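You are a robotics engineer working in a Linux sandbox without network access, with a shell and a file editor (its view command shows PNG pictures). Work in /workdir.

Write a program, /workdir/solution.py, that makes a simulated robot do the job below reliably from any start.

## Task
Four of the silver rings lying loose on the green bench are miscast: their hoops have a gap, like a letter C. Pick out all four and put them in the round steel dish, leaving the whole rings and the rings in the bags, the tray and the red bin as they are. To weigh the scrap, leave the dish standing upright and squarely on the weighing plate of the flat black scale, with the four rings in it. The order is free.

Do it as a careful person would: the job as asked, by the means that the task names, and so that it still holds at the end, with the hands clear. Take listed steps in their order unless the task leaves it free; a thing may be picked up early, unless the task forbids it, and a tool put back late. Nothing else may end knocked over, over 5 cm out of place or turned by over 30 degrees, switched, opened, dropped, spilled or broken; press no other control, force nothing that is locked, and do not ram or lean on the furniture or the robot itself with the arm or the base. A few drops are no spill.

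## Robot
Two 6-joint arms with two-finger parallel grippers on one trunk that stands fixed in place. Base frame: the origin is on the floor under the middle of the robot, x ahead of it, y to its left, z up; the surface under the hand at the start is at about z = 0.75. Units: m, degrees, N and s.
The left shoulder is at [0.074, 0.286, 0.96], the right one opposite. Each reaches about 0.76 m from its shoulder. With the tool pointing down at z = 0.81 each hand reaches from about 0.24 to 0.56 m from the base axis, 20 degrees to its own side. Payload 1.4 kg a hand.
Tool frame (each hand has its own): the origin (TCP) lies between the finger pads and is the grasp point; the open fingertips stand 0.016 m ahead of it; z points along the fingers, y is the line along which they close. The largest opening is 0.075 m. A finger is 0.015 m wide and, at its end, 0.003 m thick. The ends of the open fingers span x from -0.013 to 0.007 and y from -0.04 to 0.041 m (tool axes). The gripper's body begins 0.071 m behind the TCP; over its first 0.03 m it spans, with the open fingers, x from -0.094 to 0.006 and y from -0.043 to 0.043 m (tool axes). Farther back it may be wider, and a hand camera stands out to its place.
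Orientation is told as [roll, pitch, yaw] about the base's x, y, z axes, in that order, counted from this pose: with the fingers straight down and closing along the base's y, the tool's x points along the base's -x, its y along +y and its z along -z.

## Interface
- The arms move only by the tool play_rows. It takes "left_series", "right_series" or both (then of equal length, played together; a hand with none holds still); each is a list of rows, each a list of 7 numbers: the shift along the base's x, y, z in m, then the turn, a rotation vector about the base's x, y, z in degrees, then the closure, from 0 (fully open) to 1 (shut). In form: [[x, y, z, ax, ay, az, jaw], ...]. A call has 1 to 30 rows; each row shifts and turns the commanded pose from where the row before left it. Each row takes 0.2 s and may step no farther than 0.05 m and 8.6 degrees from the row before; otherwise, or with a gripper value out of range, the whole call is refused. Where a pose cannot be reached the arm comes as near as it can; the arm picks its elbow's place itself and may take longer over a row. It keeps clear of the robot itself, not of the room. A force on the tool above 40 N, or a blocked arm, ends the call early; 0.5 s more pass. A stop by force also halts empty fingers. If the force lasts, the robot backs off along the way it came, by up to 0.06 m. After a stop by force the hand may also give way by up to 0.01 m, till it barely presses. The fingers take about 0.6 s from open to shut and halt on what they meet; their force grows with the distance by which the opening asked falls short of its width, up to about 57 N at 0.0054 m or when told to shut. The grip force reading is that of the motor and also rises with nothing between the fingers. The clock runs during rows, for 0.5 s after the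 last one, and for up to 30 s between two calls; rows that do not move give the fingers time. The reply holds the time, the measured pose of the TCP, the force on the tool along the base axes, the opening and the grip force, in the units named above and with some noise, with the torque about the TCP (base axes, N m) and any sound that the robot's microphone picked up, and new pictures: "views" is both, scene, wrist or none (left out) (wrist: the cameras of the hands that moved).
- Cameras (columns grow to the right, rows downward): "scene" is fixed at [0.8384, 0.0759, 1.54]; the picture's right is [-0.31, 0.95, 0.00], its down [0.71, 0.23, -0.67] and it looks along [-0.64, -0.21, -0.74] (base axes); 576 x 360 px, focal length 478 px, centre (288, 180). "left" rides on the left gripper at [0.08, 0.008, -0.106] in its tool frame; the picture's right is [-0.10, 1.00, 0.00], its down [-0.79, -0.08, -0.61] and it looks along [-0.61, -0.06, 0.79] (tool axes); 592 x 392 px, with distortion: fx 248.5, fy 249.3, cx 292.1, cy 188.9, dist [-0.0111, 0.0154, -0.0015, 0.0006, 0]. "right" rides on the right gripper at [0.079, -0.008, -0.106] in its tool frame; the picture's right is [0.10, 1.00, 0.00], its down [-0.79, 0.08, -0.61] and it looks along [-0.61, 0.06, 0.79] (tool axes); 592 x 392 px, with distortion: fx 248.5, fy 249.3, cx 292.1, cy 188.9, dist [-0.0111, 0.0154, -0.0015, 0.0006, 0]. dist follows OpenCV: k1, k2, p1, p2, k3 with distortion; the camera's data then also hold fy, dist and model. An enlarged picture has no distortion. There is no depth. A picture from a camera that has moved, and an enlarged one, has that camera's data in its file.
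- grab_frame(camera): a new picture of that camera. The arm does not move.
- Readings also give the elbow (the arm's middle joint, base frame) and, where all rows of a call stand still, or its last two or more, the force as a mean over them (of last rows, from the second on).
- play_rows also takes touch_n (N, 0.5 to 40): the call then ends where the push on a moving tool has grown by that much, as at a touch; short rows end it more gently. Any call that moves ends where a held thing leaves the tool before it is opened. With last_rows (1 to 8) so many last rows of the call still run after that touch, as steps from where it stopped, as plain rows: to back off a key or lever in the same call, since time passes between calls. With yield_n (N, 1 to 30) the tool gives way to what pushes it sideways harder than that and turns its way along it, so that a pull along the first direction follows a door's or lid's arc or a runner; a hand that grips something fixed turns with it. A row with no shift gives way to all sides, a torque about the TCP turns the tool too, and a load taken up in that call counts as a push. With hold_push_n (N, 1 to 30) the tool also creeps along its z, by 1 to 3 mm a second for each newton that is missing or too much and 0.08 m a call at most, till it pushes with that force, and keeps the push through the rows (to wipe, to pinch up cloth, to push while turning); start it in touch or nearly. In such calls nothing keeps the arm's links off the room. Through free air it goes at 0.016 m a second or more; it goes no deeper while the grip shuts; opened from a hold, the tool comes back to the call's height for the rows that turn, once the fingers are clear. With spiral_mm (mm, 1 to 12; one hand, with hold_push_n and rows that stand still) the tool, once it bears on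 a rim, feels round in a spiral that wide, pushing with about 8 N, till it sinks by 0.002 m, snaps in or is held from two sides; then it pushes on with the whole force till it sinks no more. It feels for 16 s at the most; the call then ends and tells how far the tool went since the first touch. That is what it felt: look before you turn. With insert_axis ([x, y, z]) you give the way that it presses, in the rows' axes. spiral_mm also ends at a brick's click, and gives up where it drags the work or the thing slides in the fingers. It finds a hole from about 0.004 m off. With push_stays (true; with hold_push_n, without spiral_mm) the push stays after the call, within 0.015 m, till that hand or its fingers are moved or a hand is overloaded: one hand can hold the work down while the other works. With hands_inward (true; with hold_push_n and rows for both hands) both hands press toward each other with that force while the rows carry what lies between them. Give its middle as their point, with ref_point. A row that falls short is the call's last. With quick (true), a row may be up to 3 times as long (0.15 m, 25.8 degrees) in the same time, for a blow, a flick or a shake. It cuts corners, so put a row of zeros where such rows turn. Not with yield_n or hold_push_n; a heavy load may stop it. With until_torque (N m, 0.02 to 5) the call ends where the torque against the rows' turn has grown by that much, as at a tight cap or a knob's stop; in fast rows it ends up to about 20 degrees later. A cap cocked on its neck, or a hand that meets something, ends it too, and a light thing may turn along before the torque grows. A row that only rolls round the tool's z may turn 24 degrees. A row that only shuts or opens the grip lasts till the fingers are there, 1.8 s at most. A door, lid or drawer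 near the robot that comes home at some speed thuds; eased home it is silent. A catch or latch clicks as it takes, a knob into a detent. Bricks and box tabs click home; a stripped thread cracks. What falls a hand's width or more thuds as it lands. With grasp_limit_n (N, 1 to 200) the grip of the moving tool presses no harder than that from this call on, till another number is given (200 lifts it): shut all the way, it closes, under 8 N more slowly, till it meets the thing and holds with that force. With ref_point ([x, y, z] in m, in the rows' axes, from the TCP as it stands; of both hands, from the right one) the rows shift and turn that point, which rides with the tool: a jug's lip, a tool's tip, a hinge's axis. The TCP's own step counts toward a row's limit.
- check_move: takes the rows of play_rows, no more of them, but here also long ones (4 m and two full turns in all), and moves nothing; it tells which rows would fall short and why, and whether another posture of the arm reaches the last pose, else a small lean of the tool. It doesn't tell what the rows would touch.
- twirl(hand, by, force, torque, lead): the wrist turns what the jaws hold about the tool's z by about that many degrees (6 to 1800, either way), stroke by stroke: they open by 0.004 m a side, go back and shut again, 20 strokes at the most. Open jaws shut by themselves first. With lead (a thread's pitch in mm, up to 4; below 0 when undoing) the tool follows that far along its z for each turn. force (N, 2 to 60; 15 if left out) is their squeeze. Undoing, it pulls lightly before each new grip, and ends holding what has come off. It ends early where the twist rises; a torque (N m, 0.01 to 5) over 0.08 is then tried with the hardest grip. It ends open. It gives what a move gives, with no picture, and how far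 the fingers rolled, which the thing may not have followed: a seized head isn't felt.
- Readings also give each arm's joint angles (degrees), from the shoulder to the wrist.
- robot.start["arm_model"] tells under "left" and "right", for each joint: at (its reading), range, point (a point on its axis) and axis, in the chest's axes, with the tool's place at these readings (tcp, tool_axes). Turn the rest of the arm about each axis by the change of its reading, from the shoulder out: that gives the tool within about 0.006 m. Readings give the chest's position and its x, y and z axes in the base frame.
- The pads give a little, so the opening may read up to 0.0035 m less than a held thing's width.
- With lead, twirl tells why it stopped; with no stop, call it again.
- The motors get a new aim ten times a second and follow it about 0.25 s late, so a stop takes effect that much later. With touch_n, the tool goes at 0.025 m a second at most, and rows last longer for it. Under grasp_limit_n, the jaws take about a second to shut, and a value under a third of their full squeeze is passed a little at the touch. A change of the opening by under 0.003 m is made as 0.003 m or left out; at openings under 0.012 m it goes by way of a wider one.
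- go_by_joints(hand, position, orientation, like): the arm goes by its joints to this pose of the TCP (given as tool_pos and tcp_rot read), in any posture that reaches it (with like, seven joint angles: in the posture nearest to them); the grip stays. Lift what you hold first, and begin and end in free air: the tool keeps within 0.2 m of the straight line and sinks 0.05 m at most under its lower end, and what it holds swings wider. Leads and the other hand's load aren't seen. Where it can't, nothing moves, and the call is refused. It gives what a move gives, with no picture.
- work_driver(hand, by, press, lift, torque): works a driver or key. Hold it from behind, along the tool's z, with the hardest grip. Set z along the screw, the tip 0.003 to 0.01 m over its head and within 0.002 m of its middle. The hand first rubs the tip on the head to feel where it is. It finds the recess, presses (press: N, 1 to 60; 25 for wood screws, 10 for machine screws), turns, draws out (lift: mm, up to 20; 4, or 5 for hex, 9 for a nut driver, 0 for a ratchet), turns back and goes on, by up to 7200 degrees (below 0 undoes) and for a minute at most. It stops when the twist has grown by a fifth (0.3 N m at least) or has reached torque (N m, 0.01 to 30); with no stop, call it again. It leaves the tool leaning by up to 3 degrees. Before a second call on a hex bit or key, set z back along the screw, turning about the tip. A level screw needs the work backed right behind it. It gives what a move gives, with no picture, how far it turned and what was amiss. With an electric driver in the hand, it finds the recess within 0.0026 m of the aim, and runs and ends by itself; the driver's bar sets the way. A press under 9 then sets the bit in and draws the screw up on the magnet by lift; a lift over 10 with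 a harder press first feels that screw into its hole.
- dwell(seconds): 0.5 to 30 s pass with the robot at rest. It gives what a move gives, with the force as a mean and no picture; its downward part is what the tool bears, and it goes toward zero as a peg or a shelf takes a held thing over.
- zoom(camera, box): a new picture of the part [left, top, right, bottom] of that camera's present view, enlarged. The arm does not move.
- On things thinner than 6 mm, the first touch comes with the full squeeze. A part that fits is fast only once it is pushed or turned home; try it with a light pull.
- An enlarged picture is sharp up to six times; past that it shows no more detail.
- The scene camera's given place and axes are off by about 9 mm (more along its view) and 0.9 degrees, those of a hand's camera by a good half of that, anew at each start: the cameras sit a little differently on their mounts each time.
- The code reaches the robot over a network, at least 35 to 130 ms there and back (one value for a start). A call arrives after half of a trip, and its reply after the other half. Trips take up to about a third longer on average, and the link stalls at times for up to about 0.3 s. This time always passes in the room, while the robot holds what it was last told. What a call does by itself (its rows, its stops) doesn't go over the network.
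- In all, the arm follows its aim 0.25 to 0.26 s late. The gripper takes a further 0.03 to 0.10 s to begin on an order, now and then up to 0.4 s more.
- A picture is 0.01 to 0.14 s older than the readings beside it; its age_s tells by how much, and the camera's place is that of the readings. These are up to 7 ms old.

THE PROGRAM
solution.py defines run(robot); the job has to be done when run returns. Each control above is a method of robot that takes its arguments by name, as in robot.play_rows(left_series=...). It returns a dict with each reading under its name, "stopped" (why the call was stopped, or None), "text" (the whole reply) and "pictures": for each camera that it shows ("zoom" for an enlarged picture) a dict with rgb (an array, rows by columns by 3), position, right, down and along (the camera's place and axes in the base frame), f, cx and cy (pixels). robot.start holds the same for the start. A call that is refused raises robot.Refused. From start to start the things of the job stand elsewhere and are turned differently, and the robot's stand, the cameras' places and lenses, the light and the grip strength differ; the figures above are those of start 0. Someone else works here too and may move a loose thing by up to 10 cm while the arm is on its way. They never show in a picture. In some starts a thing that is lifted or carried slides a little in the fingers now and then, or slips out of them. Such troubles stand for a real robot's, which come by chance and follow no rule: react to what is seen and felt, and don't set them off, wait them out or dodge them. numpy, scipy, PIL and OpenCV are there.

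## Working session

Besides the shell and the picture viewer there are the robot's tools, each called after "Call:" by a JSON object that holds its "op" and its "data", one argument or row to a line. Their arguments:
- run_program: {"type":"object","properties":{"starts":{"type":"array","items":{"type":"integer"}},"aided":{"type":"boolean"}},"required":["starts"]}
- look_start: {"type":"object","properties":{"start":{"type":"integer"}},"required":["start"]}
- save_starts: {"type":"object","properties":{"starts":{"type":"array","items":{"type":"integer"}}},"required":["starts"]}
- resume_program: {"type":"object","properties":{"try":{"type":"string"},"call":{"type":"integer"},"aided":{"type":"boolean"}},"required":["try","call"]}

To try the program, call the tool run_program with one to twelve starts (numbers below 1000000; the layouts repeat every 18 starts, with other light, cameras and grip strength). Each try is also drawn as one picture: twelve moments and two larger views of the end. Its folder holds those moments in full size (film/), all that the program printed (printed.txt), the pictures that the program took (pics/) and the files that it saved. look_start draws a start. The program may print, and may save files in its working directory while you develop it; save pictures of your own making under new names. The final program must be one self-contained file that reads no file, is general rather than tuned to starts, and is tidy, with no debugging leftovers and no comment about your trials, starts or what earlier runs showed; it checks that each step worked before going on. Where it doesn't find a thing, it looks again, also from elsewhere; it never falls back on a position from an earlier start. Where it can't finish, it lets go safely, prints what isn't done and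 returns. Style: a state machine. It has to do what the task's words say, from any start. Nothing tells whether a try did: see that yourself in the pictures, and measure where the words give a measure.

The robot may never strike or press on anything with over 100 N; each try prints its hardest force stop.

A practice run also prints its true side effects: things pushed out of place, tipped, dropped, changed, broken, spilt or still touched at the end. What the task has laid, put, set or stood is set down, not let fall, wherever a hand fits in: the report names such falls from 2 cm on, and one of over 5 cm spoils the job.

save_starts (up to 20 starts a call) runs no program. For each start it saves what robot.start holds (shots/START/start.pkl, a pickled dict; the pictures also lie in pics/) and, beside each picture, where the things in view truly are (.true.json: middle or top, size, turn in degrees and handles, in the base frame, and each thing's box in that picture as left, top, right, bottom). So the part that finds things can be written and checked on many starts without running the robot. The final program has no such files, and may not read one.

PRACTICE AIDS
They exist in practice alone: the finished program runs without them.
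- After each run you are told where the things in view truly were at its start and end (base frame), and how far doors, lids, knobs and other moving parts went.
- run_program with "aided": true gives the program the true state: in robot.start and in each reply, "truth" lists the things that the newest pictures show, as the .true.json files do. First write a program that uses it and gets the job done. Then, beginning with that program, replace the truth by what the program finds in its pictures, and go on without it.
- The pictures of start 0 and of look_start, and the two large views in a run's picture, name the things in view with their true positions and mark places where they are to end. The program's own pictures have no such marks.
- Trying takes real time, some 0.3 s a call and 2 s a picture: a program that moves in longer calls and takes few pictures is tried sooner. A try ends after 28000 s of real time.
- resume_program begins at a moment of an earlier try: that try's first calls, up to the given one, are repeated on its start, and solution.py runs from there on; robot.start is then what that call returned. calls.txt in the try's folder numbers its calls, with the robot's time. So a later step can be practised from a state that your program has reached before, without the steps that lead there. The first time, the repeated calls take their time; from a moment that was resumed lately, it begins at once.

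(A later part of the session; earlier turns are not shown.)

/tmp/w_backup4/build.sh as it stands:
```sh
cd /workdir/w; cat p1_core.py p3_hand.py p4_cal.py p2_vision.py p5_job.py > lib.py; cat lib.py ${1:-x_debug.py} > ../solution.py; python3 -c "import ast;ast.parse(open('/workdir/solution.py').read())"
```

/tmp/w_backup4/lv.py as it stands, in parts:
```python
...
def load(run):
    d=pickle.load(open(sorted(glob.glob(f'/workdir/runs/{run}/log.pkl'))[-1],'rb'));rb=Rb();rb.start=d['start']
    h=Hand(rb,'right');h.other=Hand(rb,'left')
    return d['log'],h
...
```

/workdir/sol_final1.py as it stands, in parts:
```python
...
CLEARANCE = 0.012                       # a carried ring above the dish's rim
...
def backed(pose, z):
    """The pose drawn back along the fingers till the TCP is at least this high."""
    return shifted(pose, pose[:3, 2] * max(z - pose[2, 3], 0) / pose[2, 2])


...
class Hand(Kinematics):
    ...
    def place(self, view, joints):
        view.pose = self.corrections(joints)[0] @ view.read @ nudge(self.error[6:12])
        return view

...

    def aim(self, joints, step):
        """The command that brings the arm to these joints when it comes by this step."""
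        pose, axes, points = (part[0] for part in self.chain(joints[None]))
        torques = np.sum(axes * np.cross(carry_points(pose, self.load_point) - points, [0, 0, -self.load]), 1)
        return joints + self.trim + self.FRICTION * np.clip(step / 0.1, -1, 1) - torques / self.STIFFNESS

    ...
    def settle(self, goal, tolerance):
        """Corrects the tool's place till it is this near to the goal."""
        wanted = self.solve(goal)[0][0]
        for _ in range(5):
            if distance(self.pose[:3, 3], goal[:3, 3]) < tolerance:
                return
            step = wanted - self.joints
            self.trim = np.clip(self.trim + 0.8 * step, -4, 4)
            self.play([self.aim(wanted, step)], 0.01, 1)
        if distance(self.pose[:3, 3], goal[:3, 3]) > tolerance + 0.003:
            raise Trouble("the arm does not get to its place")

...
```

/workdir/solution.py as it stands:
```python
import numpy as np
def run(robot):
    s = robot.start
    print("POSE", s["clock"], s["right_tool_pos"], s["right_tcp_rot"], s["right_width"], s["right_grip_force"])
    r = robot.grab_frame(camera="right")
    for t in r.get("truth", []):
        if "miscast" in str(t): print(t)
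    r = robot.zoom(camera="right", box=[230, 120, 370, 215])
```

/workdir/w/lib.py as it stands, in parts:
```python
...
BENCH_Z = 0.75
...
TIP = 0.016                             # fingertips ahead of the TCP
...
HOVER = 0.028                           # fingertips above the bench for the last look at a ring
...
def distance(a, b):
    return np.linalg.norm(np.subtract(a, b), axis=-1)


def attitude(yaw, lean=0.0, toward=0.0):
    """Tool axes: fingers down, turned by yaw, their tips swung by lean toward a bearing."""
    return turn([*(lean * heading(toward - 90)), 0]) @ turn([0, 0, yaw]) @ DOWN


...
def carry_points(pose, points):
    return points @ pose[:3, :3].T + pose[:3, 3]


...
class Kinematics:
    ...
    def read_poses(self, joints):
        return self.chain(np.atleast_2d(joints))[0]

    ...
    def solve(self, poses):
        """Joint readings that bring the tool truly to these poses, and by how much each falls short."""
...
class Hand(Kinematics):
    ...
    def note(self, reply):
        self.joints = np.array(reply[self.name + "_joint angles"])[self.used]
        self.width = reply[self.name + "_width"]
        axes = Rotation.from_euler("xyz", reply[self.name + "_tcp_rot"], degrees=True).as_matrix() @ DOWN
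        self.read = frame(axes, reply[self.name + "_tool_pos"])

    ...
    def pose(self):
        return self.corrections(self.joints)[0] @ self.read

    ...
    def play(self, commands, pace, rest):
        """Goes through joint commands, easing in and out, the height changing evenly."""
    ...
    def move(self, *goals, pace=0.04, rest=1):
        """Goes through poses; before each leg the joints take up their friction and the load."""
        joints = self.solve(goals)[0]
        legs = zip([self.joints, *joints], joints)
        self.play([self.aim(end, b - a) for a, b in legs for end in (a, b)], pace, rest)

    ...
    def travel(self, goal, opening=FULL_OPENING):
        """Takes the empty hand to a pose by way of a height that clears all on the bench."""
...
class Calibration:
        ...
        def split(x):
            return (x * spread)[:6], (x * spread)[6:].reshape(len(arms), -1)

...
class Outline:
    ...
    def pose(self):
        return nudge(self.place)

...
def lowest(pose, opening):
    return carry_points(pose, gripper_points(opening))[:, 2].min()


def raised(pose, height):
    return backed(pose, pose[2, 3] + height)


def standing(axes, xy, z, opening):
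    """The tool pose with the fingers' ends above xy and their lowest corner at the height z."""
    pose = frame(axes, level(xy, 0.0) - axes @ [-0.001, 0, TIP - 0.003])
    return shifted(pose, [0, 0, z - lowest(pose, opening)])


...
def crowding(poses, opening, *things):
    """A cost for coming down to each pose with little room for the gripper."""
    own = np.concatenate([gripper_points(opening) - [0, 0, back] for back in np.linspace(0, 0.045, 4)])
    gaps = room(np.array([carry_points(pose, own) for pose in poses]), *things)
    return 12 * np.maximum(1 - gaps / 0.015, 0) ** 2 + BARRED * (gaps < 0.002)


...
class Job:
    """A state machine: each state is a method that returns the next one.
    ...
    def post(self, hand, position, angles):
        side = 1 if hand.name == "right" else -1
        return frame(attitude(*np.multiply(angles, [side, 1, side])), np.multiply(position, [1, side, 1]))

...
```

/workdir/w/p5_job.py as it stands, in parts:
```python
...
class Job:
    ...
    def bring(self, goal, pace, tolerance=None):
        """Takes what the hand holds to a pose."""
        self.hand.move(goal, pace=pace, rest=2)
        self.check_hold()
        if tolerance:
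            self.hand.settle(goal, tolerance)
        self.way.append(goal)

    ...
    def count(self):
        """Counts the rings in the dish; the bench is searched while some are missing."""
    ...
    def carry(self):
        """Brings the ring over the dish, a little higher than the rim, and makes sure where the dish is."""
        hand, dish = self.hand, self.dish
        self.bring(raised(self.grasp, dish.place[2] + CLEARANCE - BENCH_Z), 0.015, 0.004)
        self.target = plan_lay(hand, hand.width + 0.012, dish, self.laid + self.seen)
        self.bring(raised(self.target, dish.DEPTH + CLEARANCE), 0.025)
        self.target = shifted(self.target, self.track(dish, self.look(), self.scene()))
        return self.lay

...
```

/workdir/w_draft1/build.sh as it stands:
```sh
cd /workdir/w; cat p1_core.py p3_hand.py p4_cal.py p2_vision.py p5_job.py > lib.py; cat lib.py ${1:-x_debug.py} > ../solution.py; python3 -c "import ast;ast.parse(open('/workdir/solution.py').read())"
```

```bash
cd /workdir; cp sol_final1.py solution.py; ls runs/*/log.pkl | wc -l; ls runs/*/log.pkl | tail -30 | tr '\n' ' '; cat w/lv.py | head -60; cat w/build.sh
```

```text
69
runs/014_start133/log.pkl runs/014_start149/log.pkl runs/014_start151/log.pkl runs/015_start200/log.pkl runs/015_start201/log.pkl runs/015_start202/log.pkl runs/015_start204/log.pkl runs/016_start200/log.pkl runs/016_start201/log.pkl runs/016_start202/log.pkl runs/017_start200/log.pkl runs/017_start201/log.pkl runs/017_start202/log.pkl runs/018_start203/log.pkl runs/018_start205/log.pkl runs/018_start206/log.pkl runs/019_start203/log.pkl runs/019_start206/log.pkl runs/019_start207/log.pkl runs/020_start208/log.pkl runs/020_start209/log.pkl runs/020_start210/log.pkl runs/021_start211/log.pkl runs/021_start212/log.pkl runs/024_start307/log.pkl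 runs/024_start400/log.pkl runs/024_start401/log.pkl runs/024_start402/log.pkl runs/024_start403/log.pkl runs/024_start404/log.pkl import pickle,sys,glob
from lib import *
from mont import grid
np.set_printoptions(precision=1,suppress=True,linewidth=200)
class Rb: pass
def load(run):
    d=pickle.load(open(sorted(glob.glob(f'/workdir/runs/{run}/log.pkl'))[-1],'rb'));rb=Rb();rb.start=d['start']
    h=Hand(rb,'right');h.other=Hand(rb,'left')
    return d['log'],h
def pic(e): return list(e['reply']['pictures'].values())[0]
def pics(log): return [e for e in log if e['call'] in('grab_frame','zoom')]
def idx(log,e): return [i for i,x in enumerate(log) if x is e][0]
def state_after(log,e): return [x for x in log[idx(log,e):] if x['call']=='state'][0]
def view(e,h,log):
    if e.get('hand')=='left': h=h.other
    v=View(pic(e));h.error=e['error']
    later=[x for x in log if x.get('n',0)>e['n'] and x.get('hand')==e.get('hand')]
    if later and e['state']!='survey': h.error=later[0]['error']
    if e['state']=='survey': h.error=([x for x in later if x['state']!='survey']+[e])[0]['error']
    if e['kw']['camera']=='scene':
        v.pose=state_after(log,e)['scene'];return v
    if e['call']=='grab_frame': v.hide(carry_points(v.read@np.linalg.inv(h.mount),gripper_points(e['width'])[:-4]))
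    return h.place(v,e['joints'])
def truth(log,e,name):
    for x in log[:idx(log,e)+1][::-1]:
        for t in x.get('reply',{}).get('truth',None) or []:
            if t['name']==name: return t
if __name__=='__main__':
    log,h=load(sys.argv[1]);P=pics(log)
    if len(sys.argv)>2 and sys.argv[2]=='moves':
        a,b=int(sys.argv[3]),int(sys.argv[4])
        for e in log:
            if a<=e.get('n',-1)<=b and e['call']=='play_rows':
                k=h.other if e.get('hand')=='left' else h
                r=e['reply'];k.error=e['error'];k.note(r);p=k.pose
                print(e['n'],e['state'],len(e['kw'].get(k.name+'_series',[])),'pos',p[:3,3]*1e3,'low %.1f'%(lowest(p,k.width)*1e3),'q-c',k.joints-e['command'],'F',np.array(r[k.name+'_ft_force']),'w %.1f g %.0f'%(k.width*1e3,r[k.name+'_grip_force']),r['stopped'] or '')
    else:
        if len(sys.argv)>2: ns=eval(sys.argv[2]);P=[e for e in P if e['n'] in ns]
        cols=int(sys.argv[3]) if len(sys.argv)>3 else 3
        grid([pic(e)['rgb'] for e in P],'/workdir/w/a.png',cols,min(1,3/cols),['%d %s'%(e['n'],e['state']) for e in P])
cd /workdir/w; cat p0_head.py p1_core.py p3_hand.py p4_cal.py p2_vision.py p5_job.py > lib.py; cat lib.py ${1:-x_debug.py} > ../solution.py; python3 -c "import ast;ast.parse(open('/workdir/solution.py').read())"
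```

```bash
cd /workdir/w; cat > t60.py <<'E'
from lv import *
import glob
rows=[]
for f in sorted(glob.glob('/workdir/runs/0[12]*/log.pkl')):
    run=f.split('/')[-2]
    if run<'015': continue
    log,h=load(run)
    seq=[]
    for e in log:
        if e['call']=='play_rows' and e['state']=='carry':
            k=h.other if e.get('hand')=='left' else h
            k.error=e['error'];k.note(e['reply']);p=k.pose
            tip=carry_points(p,np.array([0,0,TIP-0.004]))
            seq.append((len(e['kw'][k.name+'_series']),lowest(p,k.width)*1e3,tip))
        if e['call']=='state' and e['state']=='carry':
            d=e['dish'][:2]
            print(run,' | '.join('%2d low %.0f tip %.0f r %3.0f'%(n,l,t[2]*1e3,distance(t[:2],d)*1e3) for n,l,t in seq), 'lean %.0f'%np.degrees(np.arccos(-e['target'][2,2])) if e['target'] is not None else '')
            seq=[]
E
python3 t60.py | tail -75
```

```text
017_start201 16 low 823 tip 827 r 310 | 30 low 829 tip 838 r  24 |  3 low 830 tip 838 r  24 lean 20
017_start202 14 low 816 tip 822 r 199 |  2 low 823 tip 829 r 198 | 17 low 829 tip 833 r  29 lean 0
017_start202 18 low 823 tip 828 r 337 | 30 low 828 tip 832 r  31 |  5 low 827 tip 831 r  27 lean 0
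017_start202 14 low 818 tip 822 r 133 |  2 low 822 tip 826 r 134 | 17 low 828 tip 832 r  29 lean 0
017_start202 16 low 823 tip 827 r 212 lean 0
017_start202 16 low 821 tip 825 r 215 | 30 low 826 tip 832 r  27 |  2 low 826 tip 832 r  27 lean 10
017_start202 15 low 821 tip 826 r 150 | 25 low 828 tip 834 r  29 lean 10
018_start203 17 low 820 tip 826 r 262 | 18 low 827 tip 835 r  40 lean 20
018_start203 15 low 821 tip 825 r 263 | 30 low 826 tip 834 r  24 |  2 low 826 tip 834 r  25 lean 20
018_start203 13 low 821 tip 825 r 190 | 30 low 829 tip 837 r  35 |  5 low 828 tip 836 r  34 lean 20
018_start203 14 low 819 tip 823 r 350 | 28 low 823 tip 830 r  10 lean 35
018_start205 17 low 825 tip 830 r 292 | 24 low 825 tip 832 r  56 lean 35
018_start205 13 low 816 tip 822 r 156 |  2 low 820 tip 826 r 155 | 30 low 830 tip 841 r  51 |  2 low 830 tip 841 r  51 lean 42
018_start205 14 low 819 tip 823 r 312 | 30 low 827 tip 834 r 131 | 18 low 830 tip 842 r  41 lean 42
018_start205 13 low 818 tip 822 r 248 |  2 low 823 tip 827 r 245 | 30 low 827 tip 834 r 204 | 30 low 829 tip 840 r  51 | 22 low 833 tip 845 r  11 lean 42
018_start206 14 low 820 tip 824 r 227 | 29 low 825 tip 831 r  37 lean 10
018_start206 17 low 822 tip 826 r 290 | 30 low 830 tip 839 r  24 |  3 low 830 tip 838 r  25 lean 20
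018_start206 14 low 819 tip 823 r 221 | 30 low 826 tip 833 r  72 | 15 low 827 tip 836 r  34 lean 20
018_start206 13 low 822 tip 827 r 174 | 14 low 826 tip 833 r   9 lean 35
019_start203 17 low 819 tip 825 r 264 |  3 low 823 tip 829 r 259 | 17 low 828 tip 836 r  41 lean 20
019_start203 16 low 821 tip 825 r 259 | 30 low 830 tip 838 r  24 |  1 low 830 tip 838 r  24 lean 20
019_start203 14 low 817 tip 821 r 189 |  2 low 824 tip 828 r 185 | 22 low 830 tip 839 r  32 lean 20
019_start203 15 low 821 tip 826 r 339 | 30 low 828 tip 835 r  26 |  6 low 827 tip 834 r  12 lean 35
019_start206 15 low 820 tip 825 r 236 | 30 low 824 tip 831 r  80 | 14 low 826 tip 832 r  46 lean 20
019_start206 17 low 821 tip 825 r 299 | 30 low 830 tip 838 r  35 |  2 low 829 tip 837 r  36 lean 20
019_start206 14 low 820 tip 824 r 231 | 22 low 828 tip 835 r  32 lean 28
019_start206 13 low 818 tip 823 r 182 |  2 low 822 tip 827 r 180 | 15 low 827 tip 834 r   6 lean 35
019_start207 14 low 821 tip 826 r 288 | 22 low 826 tip 833 r  58 lean 35
019_start207 14 low 822 tip 826 r 262 | 20 low 831 tip 842 r  44 lean 35
019_start207 13 low 818 tip 822 r 207 |  2 low 824 tip 828 r 205 | 29 low 829 tip 836 r  23 lean 42
019_start207 15 low 820 tip 825 r 270 | 30 low 825 tip 832 r 155 | 26 low 828 tip 838 r  51 lean 35
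020_start208 15 low 822 tip 826 r 315 | 26 low 824 tip 831 r  51 lean 28
020_start208 14 low 821 tip 826 r 280 | 26 low 826 tip 833 r  37 lean 35
020_start208 14 low 821 tip 825 r 230 | 21 low 831 tip 840 r  40 lean 28
020_start208 15 low 820 tip 824 r 313 | 30 low 829 tip 836 r  16 |  3 low 829 tip 836 r  16 lean 42
020_start209 14 low 820 tip 824 r 246 | 21 low 825 tip 831 r  41 lean 20
020_start209 15 low 821 tip 826 r 268 | 30 low 825 tip 833 r  37 |  3 low 825 tip 834 r  36 lean 20
020_start209 14 low 821 tip 825 r 236 | 20 low 823 tip 830 r  34 lean 28
020_start209 14 low 819 tip 823 r 188 | 18 low 825 tip 832 r   8 lean 35
020_start210 16 low 822 tip 827 r 278 | 30 low 827 tip 833 r  34 lean 10
020_start210 17 low 821 tip 825 r 323 | 30 low 820 tip 825 r 243 | 30 low 823 tip 829 r  52 | 11 low 824 tip 830 r  34 lean 10
020_start210 14 low 820 tip 824 r 185 | 22 low 828 tip 836 r  21 lean 20
020_start210 14 low 820 tip 824 r 253 | 26 low 825 tip 831 r  20 lean 28
021_start211 15 low 819 tip 824 r 249 | 17 low 824 tip 829 r  32 lean 0
021_start211 14 low 820 tip 825 r 278 | 27 low 822 tip 826 r  26 lean 0
021_start211 14 low 820 tip 825 r 175 | 19 low 827 tip 831 r  26 lean 0
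021_start211 14 low 819 tip 823 r 217 | 17 low 825 tip 829 r  29 lean 0
021_start212 14 low 823 tip 827 r 235 | 20 low 823 tip 827 r  28 lean 0
021_start212 15 low 824 tip 828 r 209 | 30 low 823 tip 827 r  29 |  2 low 824 tip 828 r  29 lean 0
021_start212 13 low 817 tip 823 r 283 |  3 low 825 tip 831 r 286 |  4 low 825 tip 831 r 287 | 24 low 824 tip 829 r  25 lean 10
021_start212 14 low 821 tip 825 r 158 | 14 low 827 tip 831 r  27 lean 0
024_start307 13 low 819 tip 824 r 290 | 19 low 826 tip 833 r  55 lean 35
024_start307 14 low 820 tip 825 r 173 | 15 low 832 tip 842 r  30 lean 28
024_start307 14 low 819 tip 823 r 264 | 30 low 826 tip 835 r  70 |  9 low 827 tip 838 r  46 lean 35
024_start307 13 low 821 tip 825 r 213 | 23 low 830 tip 838 r  11 lean 42
024_start400 15 low 821 tip 826 r 199 | 17 low 825 tip 829 r  27 lean 0
024_start400 18 low 822 tip 827 r 337 | 30 low 825 tip 830 r 189 | 26 low 826 tip 830 r  29 lean 0
024_start400 15 low 822 tip 826 r 212 | 28 low 824 tip 830 r  28 lean 10
024_start400 15 low 820 tip 825 r 148 | 28 low 827 tip 834 r  23 lean 10
024_start401 17 low 821 tip 828 r 262 | 17 low 822 tip 830 r  47 lean 20
024_start401 16 low 822 tip 826 r 264 | 30 low 827 tip 835 r  26 |  2 low 828 tip 836 r  26 lean 20
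024_start401 14 low 819 tip 823 r 191 | 22 low 826 tip 835 r  36 lean 20
024_start401 15 low 821 tip 826 r 342 | 30 low 827 tip 834 r  17 |  5 low 826 tip 833 r  10 lean 35
024_start402 14 low 821 tip 825 r 179 | 23 low 827 tip 833 r  34 lean 10
024_start402 14 low 818 tip 823 r 138 | 30 low 823 tip 829 r  70 | 20 low 826 tip 832 r  38 lean 20
024_start402 16 low 821 tip 826 r 335 | 30 low 825 tip 833 r  33 |  2 low 825 tip 833 r  33 lean 20
024_start402 14 low 819 tip 823 r 211 | 19 low 822 tip 829 r   5 lean 28
024_start403 16 low 819 tip 824 r 288 | 24 low 824 tip 831 r  57 lean 35
024_start403 14 low 821 tip 827 r 151 | 30 low 822 tip 833 r  57 |  6 low 823 tip 834 r  55 lean 42
024_start403 14 low 819 tip 823 r 313 | 30 low 827 tip 834 r 133 | 18 low 829 tip 840 r  45 lean 42
024_start403 14 low 819 tip 823 r 248 | 30 low 821 tip 830 r  99 | 15 low 827 tip 834 r  55 lean 35
024_start404 15 low 819 tip 824 r 237 | 30 low 821 tip 828 r  76 | 14 low 825 tip 831 r  40 lean 20
024_start404 17 low 822 tip 826 r 294 | 30 low 831 tip 839 r  36 |  7 low 831 tip 839 r  34 lean 20
024_start404 14 low 821 tip 825 r 227 | 21 low 829 tip 836 r  33 lean 28
024_start404 14 low 820 tip 825 r 175 | 14 low 829 tip 836 r   4 lean 35/workdir/w/t60.py:17: RuntimeWarning: invalid value encountered in arccos
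  print(run,' | '.join('%2d low %.0f tip %.0f r %3.0f'%(n,l,t[2]*1e3,distance(t[:2],d)*1e3) for n,l,t in seq), 'lean %.0f'%np.degrees(np.arccos(-e['target'][2,2])) if e['target'] is not None else '')
```

```bash
cd /workdir/w; cat > t61.py <<'E'
from lv import *
import glob
rows=[];osc=[]
for f in sorted(glob.glob('/workdir/runs/0[12]*/log.pkl')):
    run=f.split('/')[-2]
    if run<'015': continue
    log,h=load(run)
    seq=[];looked=False
    for e in log:
        if e['call']=='grab_frame' and e['state']=='carry': looked=True
        if e['call']=='play_rows' and e['state']=='carry':
            k=h.other if e.get('hand')=='left' else h
            k.error=e['error'];k.note(e['reply']);p=k.pose
            seq.append((p,k.width))
        if e['call']=='state' and e['state']=='carry':
            if looked:
                plan=raised(e['target'],0.04);p,w=seq[-1]
                rows.append(((p[2,3]-plan[2,3])*1e3,np.degrees(np.arccos(min(1,-plan[2,2]))),(p[2,3]-lowest(p,w))*1e3,plan[2,3]*1e3))
            seq=[];looked=False
rows=np.array(rows);print(len(rows),'err',np.percentile(rows[:,0],[0,5,25,50,75,95,100]))
for l in (0,10,20,28,35,42):
    m=abs(rows[:,1]-l)<2
    print(l,m.sum(),'err',np.percentile(rows[m,0],[0,50,100]),'tcp-low',np.percentile(rows[m,2],[0,50,100]),'plan tcp',np.percentile(rows[m,3],[0,50,100]))
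E
python3 t61.py; python3 lv.py 024_start403 moves 85 112
```

```text
88 err [-4.4 -2.2 -0.4  1.1  2.9  4.2  5.4]
0 10 err [-3.   0.   2.1] tcp-low [16.  16.1 16.1] plan tcp [841. 841. 841.]
10 13 err [-2.1  0.5  2. ] tcp-low [16.9 17.9 18.3] plan tcp [841.9 844.  844.3]
20 29 err [-3.8  0.8  5.3] tcp-low [17.3 19.4 20.4] plan tcp [842.3 846.4 847.1]
28 10 err [-3.   3.2  4.4] tcp-low [17.2 17.2 20.3] plan tcp [842.2 842.2 847.8]
35 18 err [-2.3  1.2  4.7] tcp-low [16.8 16.9 20.3] plan tcp [841.8 841.8 847.1]
42 8 err [-4.4  3.7  5.4] tcp-low [16.2 19.8 20.4] plan tcp [841.2 846.9 849.3]
85 pinch 8 pos [228.3  73.4 767.4] low 750.7 q-c [ 0.1 -1.5 -0.1  1.1  0.3  0.4] F [-0.7 -1.9  5.1] w 35.0 g 0 
86 pinch 3 pos [228.3  74.  767.5] low 750.8 q-c [ 0.2 -1.5 -0.2  1.   0.4  0.3] F [1.5 2.3 5.5] w 17.3 g 16 
87 carry 16 pos [233.8  81.3 835.4] low 818.7 q-c [ 0.4  0.3  1.9 -1.4  0.3  0.3] F [-0.5 -0.4 -1.9] w 17.0 g 16 
88 carry 24 pos [463.7 129.2 841.1] low 824.2 q-c [0.4 0.5 0.1 0.2 0.1 0.3] F [ 0.6  1.2 -0.3] w 17.0 g 16 
91 lay 12 pos [477.9 141.2 814.1] low 797.3 q-c [ 0.1 -1.3  1.8 -1.1  0.2 -0.1] F [-7.1 -6.3 -0.1] w 17.0 g 16 
92 lay 13 pos [483.8 149.7 803.7] low 786.9 q-c [-0.  -0.9  0.7 -0.6 -0.1 -0.2] F [-6.5 -6.5  1.1] w 17.0 g 16 
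93 lay 3 pos [483.9 149.6 803.8] low 786.9 q-c [-0.  -0.9  0.6 -0.6  0.1  0. ] F [-1.4 -1.3  0.6] w 29.2 g 0 
94 lay 14 pos [454.1 116.3 861.7] low 844.8 q-c [ 0.1  0.9  0.2 -0.1  0.4  0.4] F [ 4.3  4.9 -1.2] w 29.2 g 0 
95 count 29 pos [436.2 103.2 959.6] low 925.6 q-c [-0.3  0.7  0.5 -0.5 -0.3  0.3] F [ 2.2  2.  -1.3] w 75.0 g 0 
98 inspect 16 pos [ 418.4 -179.   860.5] low 844.2 q-c [ 0.4  0.7  0.2 -0.3  0.2 -0. ] F [ 3.2  1.5 -0.5] w 75.0 g 0 
101 inspect 13 pos [397.   61.8 858.9] low 835.8 q-c [-0.1 -1.3  1.4 -0.5 -0.3  0.7] F [-3.4 -5.2  0.4] w 75.0 g 0 
104 approach 15 pos [434.  35. 854.] low 836.8 q-c [ 0.3 -0.9  1.3 -1.   0.3 -0.2] F [-2.3 -0.9  0.5] w 39.1 g 0 
105 approach 6 pos [433.7  48.7 791.4] low 774.0 q-c [-0.5 -0.7  0.9  0.1 -0.1 -0.4] F [-5.3 -4.6  1.1] w 39.1 g 0 
108 pinch 4 pos [435.2  54.2 785.4] low 768.1 q-c [-0.4 -1.3  1.6 -0.4  0.  -0.5] F [-5.1 -4.8  0.5] w 39.1 g 0 
109 pinch 3 pos [434.5  57.1 785.1] low 767.9 q-c [-0.3 -1.5  1.9 -1.2 -0.  -0.4] F [-4.4 -4.5  0.7] w 39.1 g 0 
110 pinch 5 pos [435.6  61.8 770.1] low 752.9 q-c [-0.4 -1.4  1.9 -0.9 -0.3 -0.6] F [2.1 0.1 0.2] w 39.1 g 0 
111 pinch 10 pos [435.4  62.7 767.9] low 750.6 q-c [-0.2 -2.1  1.   0.1 -0.2 -0.1] F [-4.6 -4.4  4.5] w 39.1 g 0 
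112 pinch 3 pos [433.8  63.1 767.4] low 750.2 q-c [-0.  -2.2  1.1 -0.  -0.1  0.3] F [-7.9 -8.4  3.7] w 22.3 g 16 
```

```bash
cd /workdir/w; cat > t62.py <<'E'
from lv import *
import glob
# friction seen in small correcting moves: change of command against change of reading, on reversals
D=[];lens=[]
for f in sorted(glob.glob('/workdir/runs/0[12]*/log.pkl')):
    run=f.split('/')[-2]
    if run<'015': continue
    log,h=load(run);prev=[];n=0
    for e in log:
        if e['call']!='play_rows': prev=[];continue
        k=h.other if e.get('hand')=='left' else h
        rows=e['kw'].get(k.name+'_series')
        if not rows: continue
        k.note(e['reply']);cur=(k.joints.copy(),e['command'].copy())
        small=prev and len(rows)<=5 and 0<abs(cur[1]-prev[-1][1]).max() and np.linalg.norm(np.sum(np.array(rows)[:,:3],0))<0.012
        if small:
            n+=1
            if len(prev)>1: D.append((cur[1]-prev[-1][1],cur[0]-prev[-1][0],np.sign(prev[-1][1]-prev[-2][1])))
        else:
            if n: lens.append(n)
            n=0
        prev.append(cur)
print(np.bincount(lens))
D=np.array(D)
for j in range(6):
    dc,dq,s=D[:,0,j],D[:,1,j],D[:,2,j]
    rev=(np.sign(dc)!=s)&(abs(dc)>0.3);same=(np.sign(dc)==s)&(abs(dc)>0.15)
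    print(j,'rev',rev.sum(),'lost',np.percentile((dc-dq)[rev]*np.sign(dc[rev]),[5,25,50,75,95]).round(2).tolist(),'same',same.sum(),np.percentile((dc-dq)[same]*np.sign(dc[same]),[5,25,50,75,95]).round(2).tolist())
E
python3 t62.py
```

```text
[  0 193  38  26   9   3]
0 rev 57 lost [0.03, 0.11, 0.16, 0.22, 0.3] same 26 [-0.14, -0.09, -0.03, 0.08, 0.13]
1 rev 115 lost [0.19, 0.57, 0.96, 1.25, 1.38] same 74 [-0.44, -0.25, -0.08, 0.1, 0.43]
2 rev 140 lost [-0.35, 0.29, 0.45, 0.66, 0.85] same 72 [-0.87, -0.34, -0.15, 0.03, 0.34]
3 rev 145 lost [-0.3, 0.05, 0.24, 0.49, 0.71] same 68 [-0.6, -0.34, -0.22, 0.03, 0.36]
4 rev 22 lost [0.06, 0.11, 0.21, 0.28, 0.39] same 28 [-0.18, -0.03, 0.05, 0.17, 0.25]
5 rev 140 lost [0.06, 0.22, 0.31, 0.43, 0.57] same 33 [-0.46, -0.14, -0.03, 0.19, 0.44]
```

```bash
cd /workdir/w; cat > t63.py <<'E'
from lv import *
log,h=load('024_start403')
q0=np.array([52.4,63.2,53.3,51.6,92.7,25.6])
J=np.stack([(h.read_poses(q0+np.eye(6)[j]*0.1)[0,:3,3]-h.read_poses(q0)[0,:3,3])/0.1 for j in range(6)],1)
F=h.FRICTION
med=np.array([.08,.5,.25,.15,.1,.16])
def trial(rng,gain,first,decay,N,tol,gdecay):
    f=med*rng.uniform(0.0,2.0,6) if rng.random()<.4 else med*rng.uniform(.6,1.4,6)
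    over=np.array([.03,.08,.15,.2,0,.03])
    bias=rng.normal(0,1,6)*[.15,.4,.4,.4,.1,.1]*0.7
    s=rng.choice([-1,1],6);q=bias+s*(F-f);trim=np.zeros(6);share=np.full(6,first);g=np.full(6,gain);step=np.zeros(6);worst=0
    for n in range(N+1):
        e=np.linalg.norm(J@q)
        if n: worst=max(worst,e)
        if e<tol or n==N: return n,e,worst
        last,step=step,-np.round(q,1)+rng.normal(0,.03,6)
        flip=last*step<0
        share[flip]*=decay;g[flip]*=gdecay
        trim+=g*step
        c=trim+share*F*np.clip(step/.1,-1,1)+bias+rng.normal(0,1,6)*[.04,.12,.15,.15,.05,.05]
        d=c-q;mv=abs(d)>f+over/2
        q=np.where(mv,c-np.sign(d)*(f-over),q)
for v in [(.8,1,1,5,1),(.8,1,.5,5,1),(.8,1,.5,7,1),(.8,.7,1,7,1),(.7,.7,.5,7,1),(.6,.7,.5,7,1),(.6,.6,1,7,1),(.5,.6,1,7,1),(.5,.5,1,7,1),(.6,.8,.5,7,1),(.8,1,.5,7,.5),(.7,.8,.6,7,.6),(.6,.4,1,7,1),(.8,0,1,7,1)]:
    rng=np.random.default_rng(0)
    R=np.array([trial(rng,*v[:4],0.0015,v[4]) for _ in range(4000)])
    print(v,'steps %.2f'%R[:,0].mean(),'>1.5: %.3f >3: %.4f >4.5: %.4f'%tuple((R[:,1]>t).mean() for t in(.0015,.003,.0045)),'worst>4: %.3f'%(R[:,2]>.004).mean())
E
python3 t63.py
```

```text
(0.8, 1, 1, 5, 1) steps 3.97 >1.5: 0.729 >3: 0.5955 >4.5: 0.4140 worst>4: 0.661Traceback (most recent call last):
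  File "/workdir/w/t63.py", line 25, in <module>
    R=np.array([trial(rng,*v[:4],0.0015,v[4]) for _ in range(4000)])
                ~~~~~^^^^^^^^^^^^^^^^^^^^^^^^
  File "/workdir/w/t63.py", line 18, in trial
    share[flip]*=decay;g[flip]*=gdecay
    ^^^^^^^^^^^^^^^^^^
numpy._core._exceptions._UFuncOutputCastingError: Cannot cast ufunc 'multiply' output from dtype('float64') to dtype('int64') with casting rule 'same_kind'
```

```bash
cd /workdir/w; cat > x_settle.py <<'E'


import pickle
def run(robot):
    job = Job(robot); h = job.hand
    for k in (job.idle, h): k.travel(job.post(k, *job.PARK))
    rng = np.random.default_rng(int(abs(robot.start["right_tool_pos"][1]) * 1e4))
    V = [(.8, 1, 1), (.8, 1, .5), (.6, .7, .5), (.7, .5, 1)]
    def settle(goal, tol, v):
        gain, first, decay = v
        wanted, step, share, errs = h.solve(goal)[0][0], np.zeros(6), np.full(6, float(first)), []
        for n in range(8):
            errs.append(distance(h.pose[:3, 3], goal[:3, 3]))
            if errs[-1] < tol or n == 7: return errs
            last, step = step, wanted - h.joints
            share[last * step < 0] *= decay
            h.trim = np.clip(h.trim + gain * step, -4, 4)
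            h.play([wanted + h.trim + share * h.FRICTION * np.clip(step / 0.1, -1, 1)], 0.01, 1)
    out = []
    for i in range(14):
        while True:
            xy = rng.uniform([.22, -.2], [.45, .13]); yaw = rng.uniform(0, 360)
            g = standing(attitude(yaw, rng.choice([0, 0, 9, -9, -17]), yaw), xy, BENCH_Z + 0.06, 0.038)
            if h.solve([g, raised(g, .07)])[1].max() < 3e-4 and crowding([g], 0.038)[0] < 5: break
        for v in rng.permutation(len(V)):
            h.trim = np.zeros(6); h.closure = 0.5
            h.move(raised(g, .07)); h.move(raised(g, HOVER), rest=2)
            r = []
            for height, tol in ((0.018, 0.0025), (0.003, 0.0015)):
                goal = raised(g, height); h.move(goal, pace=0.01); r.append(settle(goal, tol, V[v]))
            out.append((v, r))
    pickle.dump(out, open('settle.pkl', 'wb'))
E
sh build.sh x_settle.py
```

```text
(no output)
```

Call:
{"op": "run_program", "data": {
  "starts": [501,307,403,502,505]
}}

```text
start 501: the program ran to its end; ended at 491 s after 274 calls; force stops 0; side effects: none; picture: runs/034_start501/film.png
truly, at the start (base frame, m): miscast open ring middle [0.394, -0.152, 0.754], turned -34.0 degrees; steel weighing dish middle [0.528, -0.163, 0.771], turned -88.0 degrees; miscast open ring middle [0.301, -0.1, 0.754], turned -137.0 degrees; miscast open ring middle [0.373, 0.103, 0.754], turned 28.0 degrees; miscast open ring middle [0.288, -0.062, 0.754], turned -64.0 degrees; bench scale pan top [0.512, 0.13, 0.768], turned 90.0 degrees; bench scale middle [0.53, 0.13, 0.759], turned 90.0 degrees; domed ring middle [0.288, -0.724, 0.758], turned 90.0 degrees; domed ring middle [0.247, -0.748, 0.758], turned -133.0 degrees; small signet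 ring middle [0.382, -0.724, 0.757], turned 90.0 degrees; slim ring middle [0.44, -0.249, 0.752], turned 90.0 degrees; ribbed ring middle [0.29, -0.806, 0.758], turned 4.0 degrees; faceted band ring middle [0.435, -0.748, 0.757], turned -133.0 degrees; bench scale tare button middle [0.616, 0.185, 0.769], slid to -0.0 (shut 0.0, open 0.002); faceted band ring middle [0.476, -0.725, 0.757], turned 90.0 degrees; sorting tray middle [0.36, -0.81, 0.767], turned -180.0 degrees
truly, at the end (base frame, m): miscast open ring middle [0.394, -0.152, 0.754], turned -34.0 degrees; steel weighing dish middle [0.528, -0.163, 0.771], turned -88.0 degrees; miscast open ring middle [0.301, -0.1, 0.754], turned -137.0 degrees; miscast open ring middle [0.373, 0.103, 0.754], turned 28.0 degrees; miscast open ring middle [0.288, -0.062, 0.754], turned -64.0 degrees; bench scale pan top [0.512, 0.13, 0.768], turned 90.0 degrees; slim ring middle [0.44, -0.249, 0.752], turned 90.0 degrees; inspection lamp plug middle [0.287, 0.57, 0.812], turned 90.0 degrees; inspection lamp cord middle [0.4, 0.545, 0.754]; small signet ring middle [0.618, -0.383, 0.755], turned -38.0 degrees; slim ring middle [0.606, -0.411, 0.752], turned 112.0 degrees; small signet ring middle [0.643, -0.391, 0.756], turned -161.0 degrees; small signet ring middle [0.634, -0.407, 0.763], turned -82.0 degrees; small signet ring middle [0.633, -0.412, 0.76], turned -111.0 degrees; domed ring middle [0.621, -0.428, 0.758], turned -118.0 degrees; small signet ring middle [0.608, -0.453, 0.753], turned 109.0 degrees
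truly, parts that move: bench scale tare button slides from 0 (shut) to 2 (open) mm: -0 at the start, -0 to -0 on the way, -0 at the end; lower lamp arm turns from -25 (shut) to 15 (open) degrees: -0 at the start, -0 to -0 on the way, -0 at the end

start 307: the program ran to its end; ended at 536 s after 297 calls; force stops 0; side effects: none; picture: runs/034_start307/film.png
truly, at the start (base frame, m): miscast open ring middle [0.411, -0.054, 0.754], turned 14.0 degrees; steel weighing dish middle [0.576, -0.117, 0.771], turned -4.0 degrees; miscast open ring middle [0.355, 0.091, 0.754], turned -11.0 degrees; miscast open ring middle [0.388, -0.102, 0.754], turned 154.0 degrees; miscast open ring middle [0.23, 0.073, 0.754], turned 76.0 degrees; bench scale pan top [0.512, 0.13, 0.768], turned 90.0 degrees; slim ring middle [0.44, -0.249, 0.752], turned 90.0 degrees; bench scale middle [0.53, 0.13, 0.759], turned 90.0 degrees; bench scale tare button middle [0.616, 0.185, 0.769], slid to -0.0 (shut 0.0, open 0.002); faceted band ring middle [0.614, 0.261, 0.759], turned -20.0 degrees; faceted band ring middle [0.598, 0.309, 0.757], turned -83.0 degrees; faceted band ring middle [0.607, 0.302, 0.756], turned -31.0 degrees; faceted band ring middle [0.621, 0.297, 0.767], turned -58.0 degrees; faceted band ring middle [0.623, 0.292, 0.763], turned 12.0 degrees; faceted band ring middle [0.632, 0.28, 0.759], turned -42.0 degrees; faceted band ring middle [0.623, 0.305, 0.767], turned 132.0 degrees
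truly, at the end (base frame, m): miscast open ring middle [0.411, -0.054, 0.754], turned 14.0 degrees; steel weighing dish middle [0.576, -0.117, 0.771], turned -4.0 degrees; miscast open ring middle [0.355, 0.091, 0.754], turned -11.0 degrees; miscast open ring middle [0.388, -0.102, 0.754], turned 154.0 degrees; miscast open ring middle [0.23, 0.073, 0.754], turned 76.0 degrees; bench scale pan top [0.512, 0.13, 0.768], turned 90.0 degrees; slim ring middle [0.44, -0.249, 0.752], turned 90.0 degrees; inspection lamp cord middle [0.4, 0.546, 0.754]; bench scale middle [0.53, 0.13, 0.759], turned 90.0 degrees; ring sizing stick middle [0.54, 0.53, 0.851], turned 90.0 degrees; faceted band ring middle [0.598, 0.309, 0.757], turned -83.0 degrees; faceted band ring middle [0.601, 0.371, 0.753], turned 24.0 degrees; faceted band ring middle [0.608, 0.358, 0.761], turned 4.0 degrees; faceted band ring middle [0.607, 0.34, 0.759], turned -65.0 degrees; faceted band ring middle [0.604, 0.34, 0.753], turned -109.0 degrees; faceted band ring middle [0.607, 0.302, 0.756], turned -31.0 degrees
truly, parts that move: bench scale tare button slides from 0 (shut) to 2 (open) mm: -0 at the start, -0 to -0 on the way, -0 at the end

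start 403: the program ran to its end; ended at 546 s after 310 calls; force stops 0; side effects: none; picture: runs/034_start403/film.png
truly, at the start (base frame, m): miscast open ring middle [0.446, -0.124, 0.754], turned 126.0 degrees; steel weighing dish middle [0.558, -0.014, 0.771], turned -177.0 degrees; miscast open ring middle [0.45, -0.058, 0.754], turned 144.0 degrees; miscast open ring middle [0.44, 0.067, 0.754], turned -121.0 degrees; miscast open ring middle [0.235, 0.074, 0.754], turned 57.0 degrees; bench scale pan top [0.512, 0.18, 0.768], turned 90.0 degrees; slim ring middle [0.44, -0.199, 0.752], turned 90.0 degrees; bench scale middle [0.53, 0.18, 0.759], turned 90.0 degrees; bench scale tare button middle [0.616, 0.235, 0.769], slid to -0.0 (shut 0.0, open 0.002); faceted band ring middle [0.614, 0.311, 0.759], turned -20.0 degrees; faceted band ring middle [0.598, 0.359, 0.757], turned -83.0 degrees; faceted band ring middle [0.607, 0.352, 0.756], turned -31.0 degrees; faceted band ring middle [0.621, 0.347, 0.767], turned -58.0 degrees; small signet ring middle [0.618, -0.333, 0.755], turned -38.0 degrees; faceted band ring middle [0.623, 0.342, 0.763], turned 12.0 degrees; faceted band ring middle [0.623, 0.355, 0.767], turned 132.0 degrees
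truly, at the end (base frame, m): miscast open ring middle [0.446, -0.124, 0.754], turned 126.0 degrees; steel weighing dish middle [0.558, -0.014, 0.771], turned -177.0 degrees; miscast open ring middle [0.45, -0.058, 0.754], turned 144.0 degrees; miscast open ring middle [0.44, 0.067, 0.754], turned -121.0 degrees; miscast open ring middle [0.235, 0.074, 0.754], turned 57.0 degrees; bench scale pan top [0.512, 0.18, 0.768], turned 90.0 degrees; slim ring middle [0.44, -0.199, 0.752], turned 90.0 degrees; inspection lamp plug middle [0.287, 0.62, 0.812], turned 90.0 degrees; small signet ring middle [0.618, -0.333, 0.755], turned -38.0 degrees; slim ring middle [0.606, -0.361, 0.752], turned 112.0 degrees; slim ring middle [0.636, -0.319, 0.756], turned -109.0 degrees; small signet ring middle [0.648, -0.315, 0.753], turned 124.0 degrees; small signet ring middle [0.647, -0.323, 0.762], turned -27.0 degrees; small signet ring middle [0.644, -0.34, 0.756], turned -161.0 degrees; small signet ring middle [0.635, -0.357, 0.763], turned -82.0 degrees; domed ring middle [0.621, -0.378, 0.758], turned -118.0 degrees
truly, parts that move: bench scale tare button slides from 0 (shut) to 2 (open) mm: -0 at the start, -0 to -0 on the way, -0 at the end

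start 502: the program ran to its end; ended at 577 s after 309 calls; force stops 0; side effects: none; picture: runs/034_start502/film.png
truly, at the start (base frame, m): miscast open ring middle [0.389, -0.016, 0.754], turned -98.0 degrees; steel weighing dish middle [0.53, -0.063, 0.771], turned 155.0 degrees; miscast open ring middle [0.208, 0.051, 0.754], turned -16.0 degrees; miscast open ring middle [0.319, -0.039, 0.754], turned 145.0 degrees; miscast open ring middle [0.325, 0.096, 0.754], turned -4.0 degrees; bench scale pan top [0.462, 0.18, 0.768], turned 90.0 degrees; bench scale middle [0.48, 0.18, 0.759], turned 90.0 degrees; slim ring middle [0.39, -0.199, 0.752], turned 90.0 degrees; bench scale tare button middle [0.566, 0.235, 0.769], slid to -0.0 (shut 0.0, open 0.002); faceted band ring middle [0.564, 0.311, 0.759], turned -20.0 degrees; faceted band ring middle [0.549, 0.359, 0.757], turned -83.0 degrees; faceted band ring middle [0.557, 0.352, 0.756], turned -31.0 degrees; faceted band ring middle [0.571, 0.347, 0.767], turned -58.0 degrees; faceted band ring middle [0.573, 0.341, 0.763], turned 12.0 degrees; faceted band ring middle [0.582, 0.33, 0.759], turned -42.0 degrees; faceted band ring middle [0.573, 0.355, 0.767], turned 132.0 degrees
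truly, at the end (base frame, m): miscast open ring middle [0.389, -0.016, 0.754], turned -98.0 degrees; steel weighing dish middle [0.53, -0.063, 0.771], turned 155.0 degrees; miscast open ring middle [0.208, 0.051, 0.754], turned -16.0 degrees; miscast open ring middle [0.319, -0.039, 0.754], turned 145.0 degrees; miscast open ring middle [0.325, 0.096, 0.754], turned -4.0 degrees; bench scale pan top [0.462, 0.18, 0.768], turned 90.0 degrees; slim ring middle [0.39, -0.199, 0.752], turned 90.0 degrees; small signet ring middle [0.568, -0.333, 0.755], turned -38.0 degrees; slim ring middle [0.586, -0.319, 0.756], turned -109.0 degrees; slim ring middle [0.556, -0.361, 0.752], turned 112.0 degrees; small signet ring middle [0.598, -0.315, 0.753], turned 124.0 degrees; small signet ring middle [0.597, -0.323, 0.762], turned -27.0 degrees; small signet ring middle [0.593, -0.341, 0.756], turned -161.0 degrees; small signet ring middle [0.608, -0.323, 0.756], turned 107.0 degrees; small signet ring middle [0.584, -0.357, 0.763], turned -82.0 degrees; small signet ring middle [0.583, -0.362, 0.76], turned -111.0 degrees
truly, parts that move: bench scale tare button slides from 0 (shut) to 2 (open) mm: -0 at the start, -0 to -0 on the way, -0 at the end

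start 505: the program ran to its end; ended at 534 s after 300 calls; force stops 0; side effects: none; picture: runs/034_start505/film.png
truly, at the start (base frame, m): miscast open ring middle [0.411, -0.054, 0.754], turned 14.0 degrees; steel weighing dish middle [0.576, -0.117, 0.771], turned -4.0 degrees; miscast open ring middle [0.355, 0.091, 0.754], turned -11.0 degrees; miscast open ring middle [0.388, -0.102, 0.754], turned 154.0 degrees; miscast open ring middle [0.23, 0.073, 0.754], turned 76.0 degrees; bench scale pan top [0.512, 0.13, 0.768], turned 90.0 degrees; slim ring middle [0.44, -0.249, 0.752], turned 90.0 degrees; bench scale middle [0.53, 0.13, 0.759], turned 90.0 degrees; bench scale tare button middle [0.616, 0.185, 0.769], slid to -0.0 (shut 0.0, open 0.002); faceted band ring middle [0.614, 0.261, 0.759], turned -20.0 degrees; faceted band ring middle [0.599, 0.309, 0.757], turned -83.0 degrees; faceted band ring middle [0.607, 0.302, 0.756], turned -31.0 degrees; faceted band ring middle [0.621, 0.297, 0.767], turned -58.0 degrees; faceted band ring middle [0.623, 0.291, 0.763], turned 12.0 degrees; faceted band ring middle [0.623, 0.305, 0.767], turned 132.0 degrees; faceted band ring middle [0.632, 0.28, 0.759], turned -42.0 degrees
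truly, at the end (base frame, m): miscast open ring middle [0.411, -0.054, 0.754], turned 14.0 degrees; steel weighing dish middle [0.576, -0.117, 0.771], turned -4.0 degrees; miscast open ring middle [0.355, 0.091, 0.754], turned -11.0 degrees; miscast open ring middle [0.388, -0.102, 0.754], turned 154.0 degrees; miscast open ring middle [0.23, 0.073, 0.754], turned 76.0 degrees; bench scale pan top [0.512, 0.13, 0.768], turned 90.0 degrees; slim ring middle [0.44, -0.249, 0.752], turned 90.0 degrees; inspection lamp plug middle [0.287, 0.57, 0.812], turned 90.0 degrees; inspection lamp cord middle [0.4, 0.545, 0.754]; small signet ring middle [0.618, -0.383, 0.755], turned -38.0 degrees; slim ring middle [0.606, -0.411, 0.752], turned 112.0 degrees; slim ring middle [0.636, -0.369, 0.756], turned -109.0 degrees; small signet ring middle [0.648, -0.365, 0.753], turned 124.0 degrees; small signet ring middle [0.647, -0.373, 0.762], turned -27.0 degrees; small signet ring middle [0.643, -0.391, 0.756], turned -161.0 degrees; small signet ring middle [0.634, -0.407, 0.763], turned -82.0 degrees
truly, parts that move: bench scale tare button slides from 0 (shut) to 2 (open) mm: -0 at the start, -0 to -0 on the way, -0 at the end; lower lamp arm turns from -25 (shut) to 15 (open) degrees: -0 at the start, -0 to -0 on the way, -0 at the end; lamp swivel turns from -120 (shut) to 150 (open) degrees: -0 at the start, -0 to -0 on the way, -0 at the end
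```

```bash
cd /workdir; cp sol_final1.py solution.py; cat > w/t64.py <<'E'
import pickle,glob,sys,numpy as np
R=sum([pickle.load(open(f,'rb')) for f in glob.glob('/workdir/runs/%s_*/settle.pkl'%sys.argv[1])],[])
for v in sorted({r[0] for r in R}):
    for k in (0,1):
        E=[np.array(r[1][k])*1e3 for r in R if r[0]==v]
        print(v,k,len(E),'steps',np.bincount([len(e)-1 for e in E],minlength=8),'first %.1f'%np.mean([e[0] for e in E]),'final max %.1f'%max(e[-1] for e in E),'worst after first',np.sort([e[1:].max() for e in E if len(e)>1])[-4:].round(1))
for r in R:
    if len(r[1][1])>5: print(r[0],(np.array(r[1][1])*1e3).round(1))
E
python3 w/t64.py 034
```

```text
0 0 70 steps [49 20  1  0  0  0  0  0] first 2.0 final max 2.5 worst after first [1.8 1.9 1.9 3.7]
0 1 70 steps [32 24  7  5  2  0  0  0] first 1.7 final max 1.5 worst after first [3.3 3.5 3.7 4. ]
1 0 70 steps [52 16  2  0  0  0  0  0] first 2.0 final max 2.5 worst after first [1.5 1.8 2.8 4. ]
1 1 70 steps [30 27  6  4  1  1  0  1] first 1.6 final max 1.5 worst after first [3.1 3.2 4.5 4.5]
2 0 70 steps [49 17  4  0  0  0  0  0] first 2.0 final max 2.5 worst after first [2.6 2.6 2.8 3. ]
2 1 70 steps [36 20  8  4  2  0  0  0] first 1.5 final max 1.5 worst after first [2.2 2.4 2.5 2.7]
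3 0 70 steps [47 21  2  0  0  0  0  0] first 2.1 final max 2.5 worst after first [2.4 2.4 2.8 3.5]
3 1 70 steps [32 20 11  4  1  2  0  0] first 1.6 final max 1.5 worst after first [3.  3.2 4.8 6.3]
1 [2.5 2.1 1.7 1.8 2.5 3.2 1.8 1.5]
3 [1.8 2.  1.7 2.2 2.3 1. ]
1 [2.5 2.1 4.5 4.5 3.5 0.9]
3 [4.2 4.3 3.7 2.  4.8 0.7]
```

```bash
cd /workdir/w; python3 - <<'E'
import re,glob
def sub(old,new):
    hits=[f for f in ['p0_head.py','p1_core.py','p3_hand.py','p4_cal.py','p2_vision.py','p5_job.py'] if old in open(f).read()]
    assert len(hits)==1,(old,hits)
    s=open(hits[0]).read();assert s.count(old)==1
    open(hits[0],'w').write(s.replace(old,new))
sub('def aim(self, joints, step):','def aim(self, joints, step, share=1.0):')
sub('return joints + self.trim + self.FRICTION * np.clip','return joints + self.trim + share * self.FRICTION * np.clip')
sub('''        """Corrects the tool's place till it is this near to the goal."""
        wanted = self.solve(goal)[0][0]
        for _ in range(5):
''','''        """Corrects the tool's place till it is this near to the goal.
        A joint that overshoots gets a smaller share of the allowance for its friction."""
        wanted, step, share = self.solve(goal)[0][0], np.zeros(6), np.full(6, 0.7)
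        for _ in range(7):
''')
sub('''            step = wanted - self.joints
            self.trim = np.clip(self.trim + 0.8 * step, -4, 4)
            self.play([self.aim(wanted, step)], 0.01, 1)
''','''            last, step = step, wanted - self.joints
            share[last * step < 0] /= 2
            self.trim = np.clip(self.trim + 0.6 * step, -4, 4)
            self.play([self.aim(wanted, step, share)], 0.01, 1)
''')
sub('''        """Brings the ring over the dish, a little higher than the rim, and makes sure where the dish is."""
        hand, dish = self.hand, self.dish
        self.bring(raised(self.grasp, dish.place[2] + CLEARANCE - BENCH_Z), 0.015, 0.004)
''','''        """Brings the ring over the dish, only just above the rim, and makes sure where the dish is."""
        hand, dish = self.hand, self.dish
        height = dish.place[2] + CLEARANCE + TIP
        self.bring(backed(self.grasp, height), 0.015, 0.003)
''')
sub('self.bring(raised(self.target, dish.DEPTH + CLEARANCE), 0.025)','self.bring(backed(self.target, height), 0.025)')
E
sh build.sh p6_tail.py; diff ../sol_final1.py ../solution.py; cp ../solution.py ../sol_final2.py; sh build.sh
```

```text
359c359
<     def aim(self, joints, step):
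---
>     def aim(self, joints, step, share=1.0):
363c363
<         return joints + self.trim + self.FRICTION * np.clip(step / 0.1, -1, 1) - torques / self.STIFFNESS
---
>         return joints + self.trim + share * self.FRICTION * np.clip(step / 0.1, -1, 1) - torques / self.STIFFNESS
387,389c387,390
<         """Corrects the tool's place till it is this near to the goal."""
<         wanted = self.solve(goal)[0][0]
<         for _ in range(5):
---
>         """Corrects the tool's place till it is this near to the goal.
>         A joint that overshoots gets a smaller share of the allowance for its friction."""
>         wanted, step, share = self.solve(goal)[0][0], np.zeros(6), np.full(6, 0.7)
>         for _ in range(7):
392,394c393,396
<             step = wanted - self.joints
<             self.trim = np.clip(self.trim + 0.8 * step, -4, 4)
<             self.play([self.aim(wanted, step)], 0.01, 1)
---
>             last, step = step, wanted - self.joints
>             share[last * step < 0] /= 2
>             self.trim = np.clip(self.trim + 0.6 * step, -4, 4)
>             self.play([self.aim(wanted, step, share)], 0.01, 1)
1181c1183
<         """Brings the ring over the dish, a little higher than the rim, and makes sure where the dish is."""
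---
>         """Brings the ring over the dish, only just above the rim, and makes sure where the dish is."""
1183c1185,1186
<         self.bring(raised(self.grasp, dish.place[2] + CLEARANCE - BENCH_Z), 0.015, 0.004)
---
>         height = dish.place[2] + CLEARANCE + TIP
>         self.bring(backed(self.grasp, height), 0.015, 0.003)
1185c1188
<         self.bring(raised(self.target, dish.DEPTH + CLEARANCE), 0.025)
---
>         self.bring(backed(self.target, height), 0.025)
```

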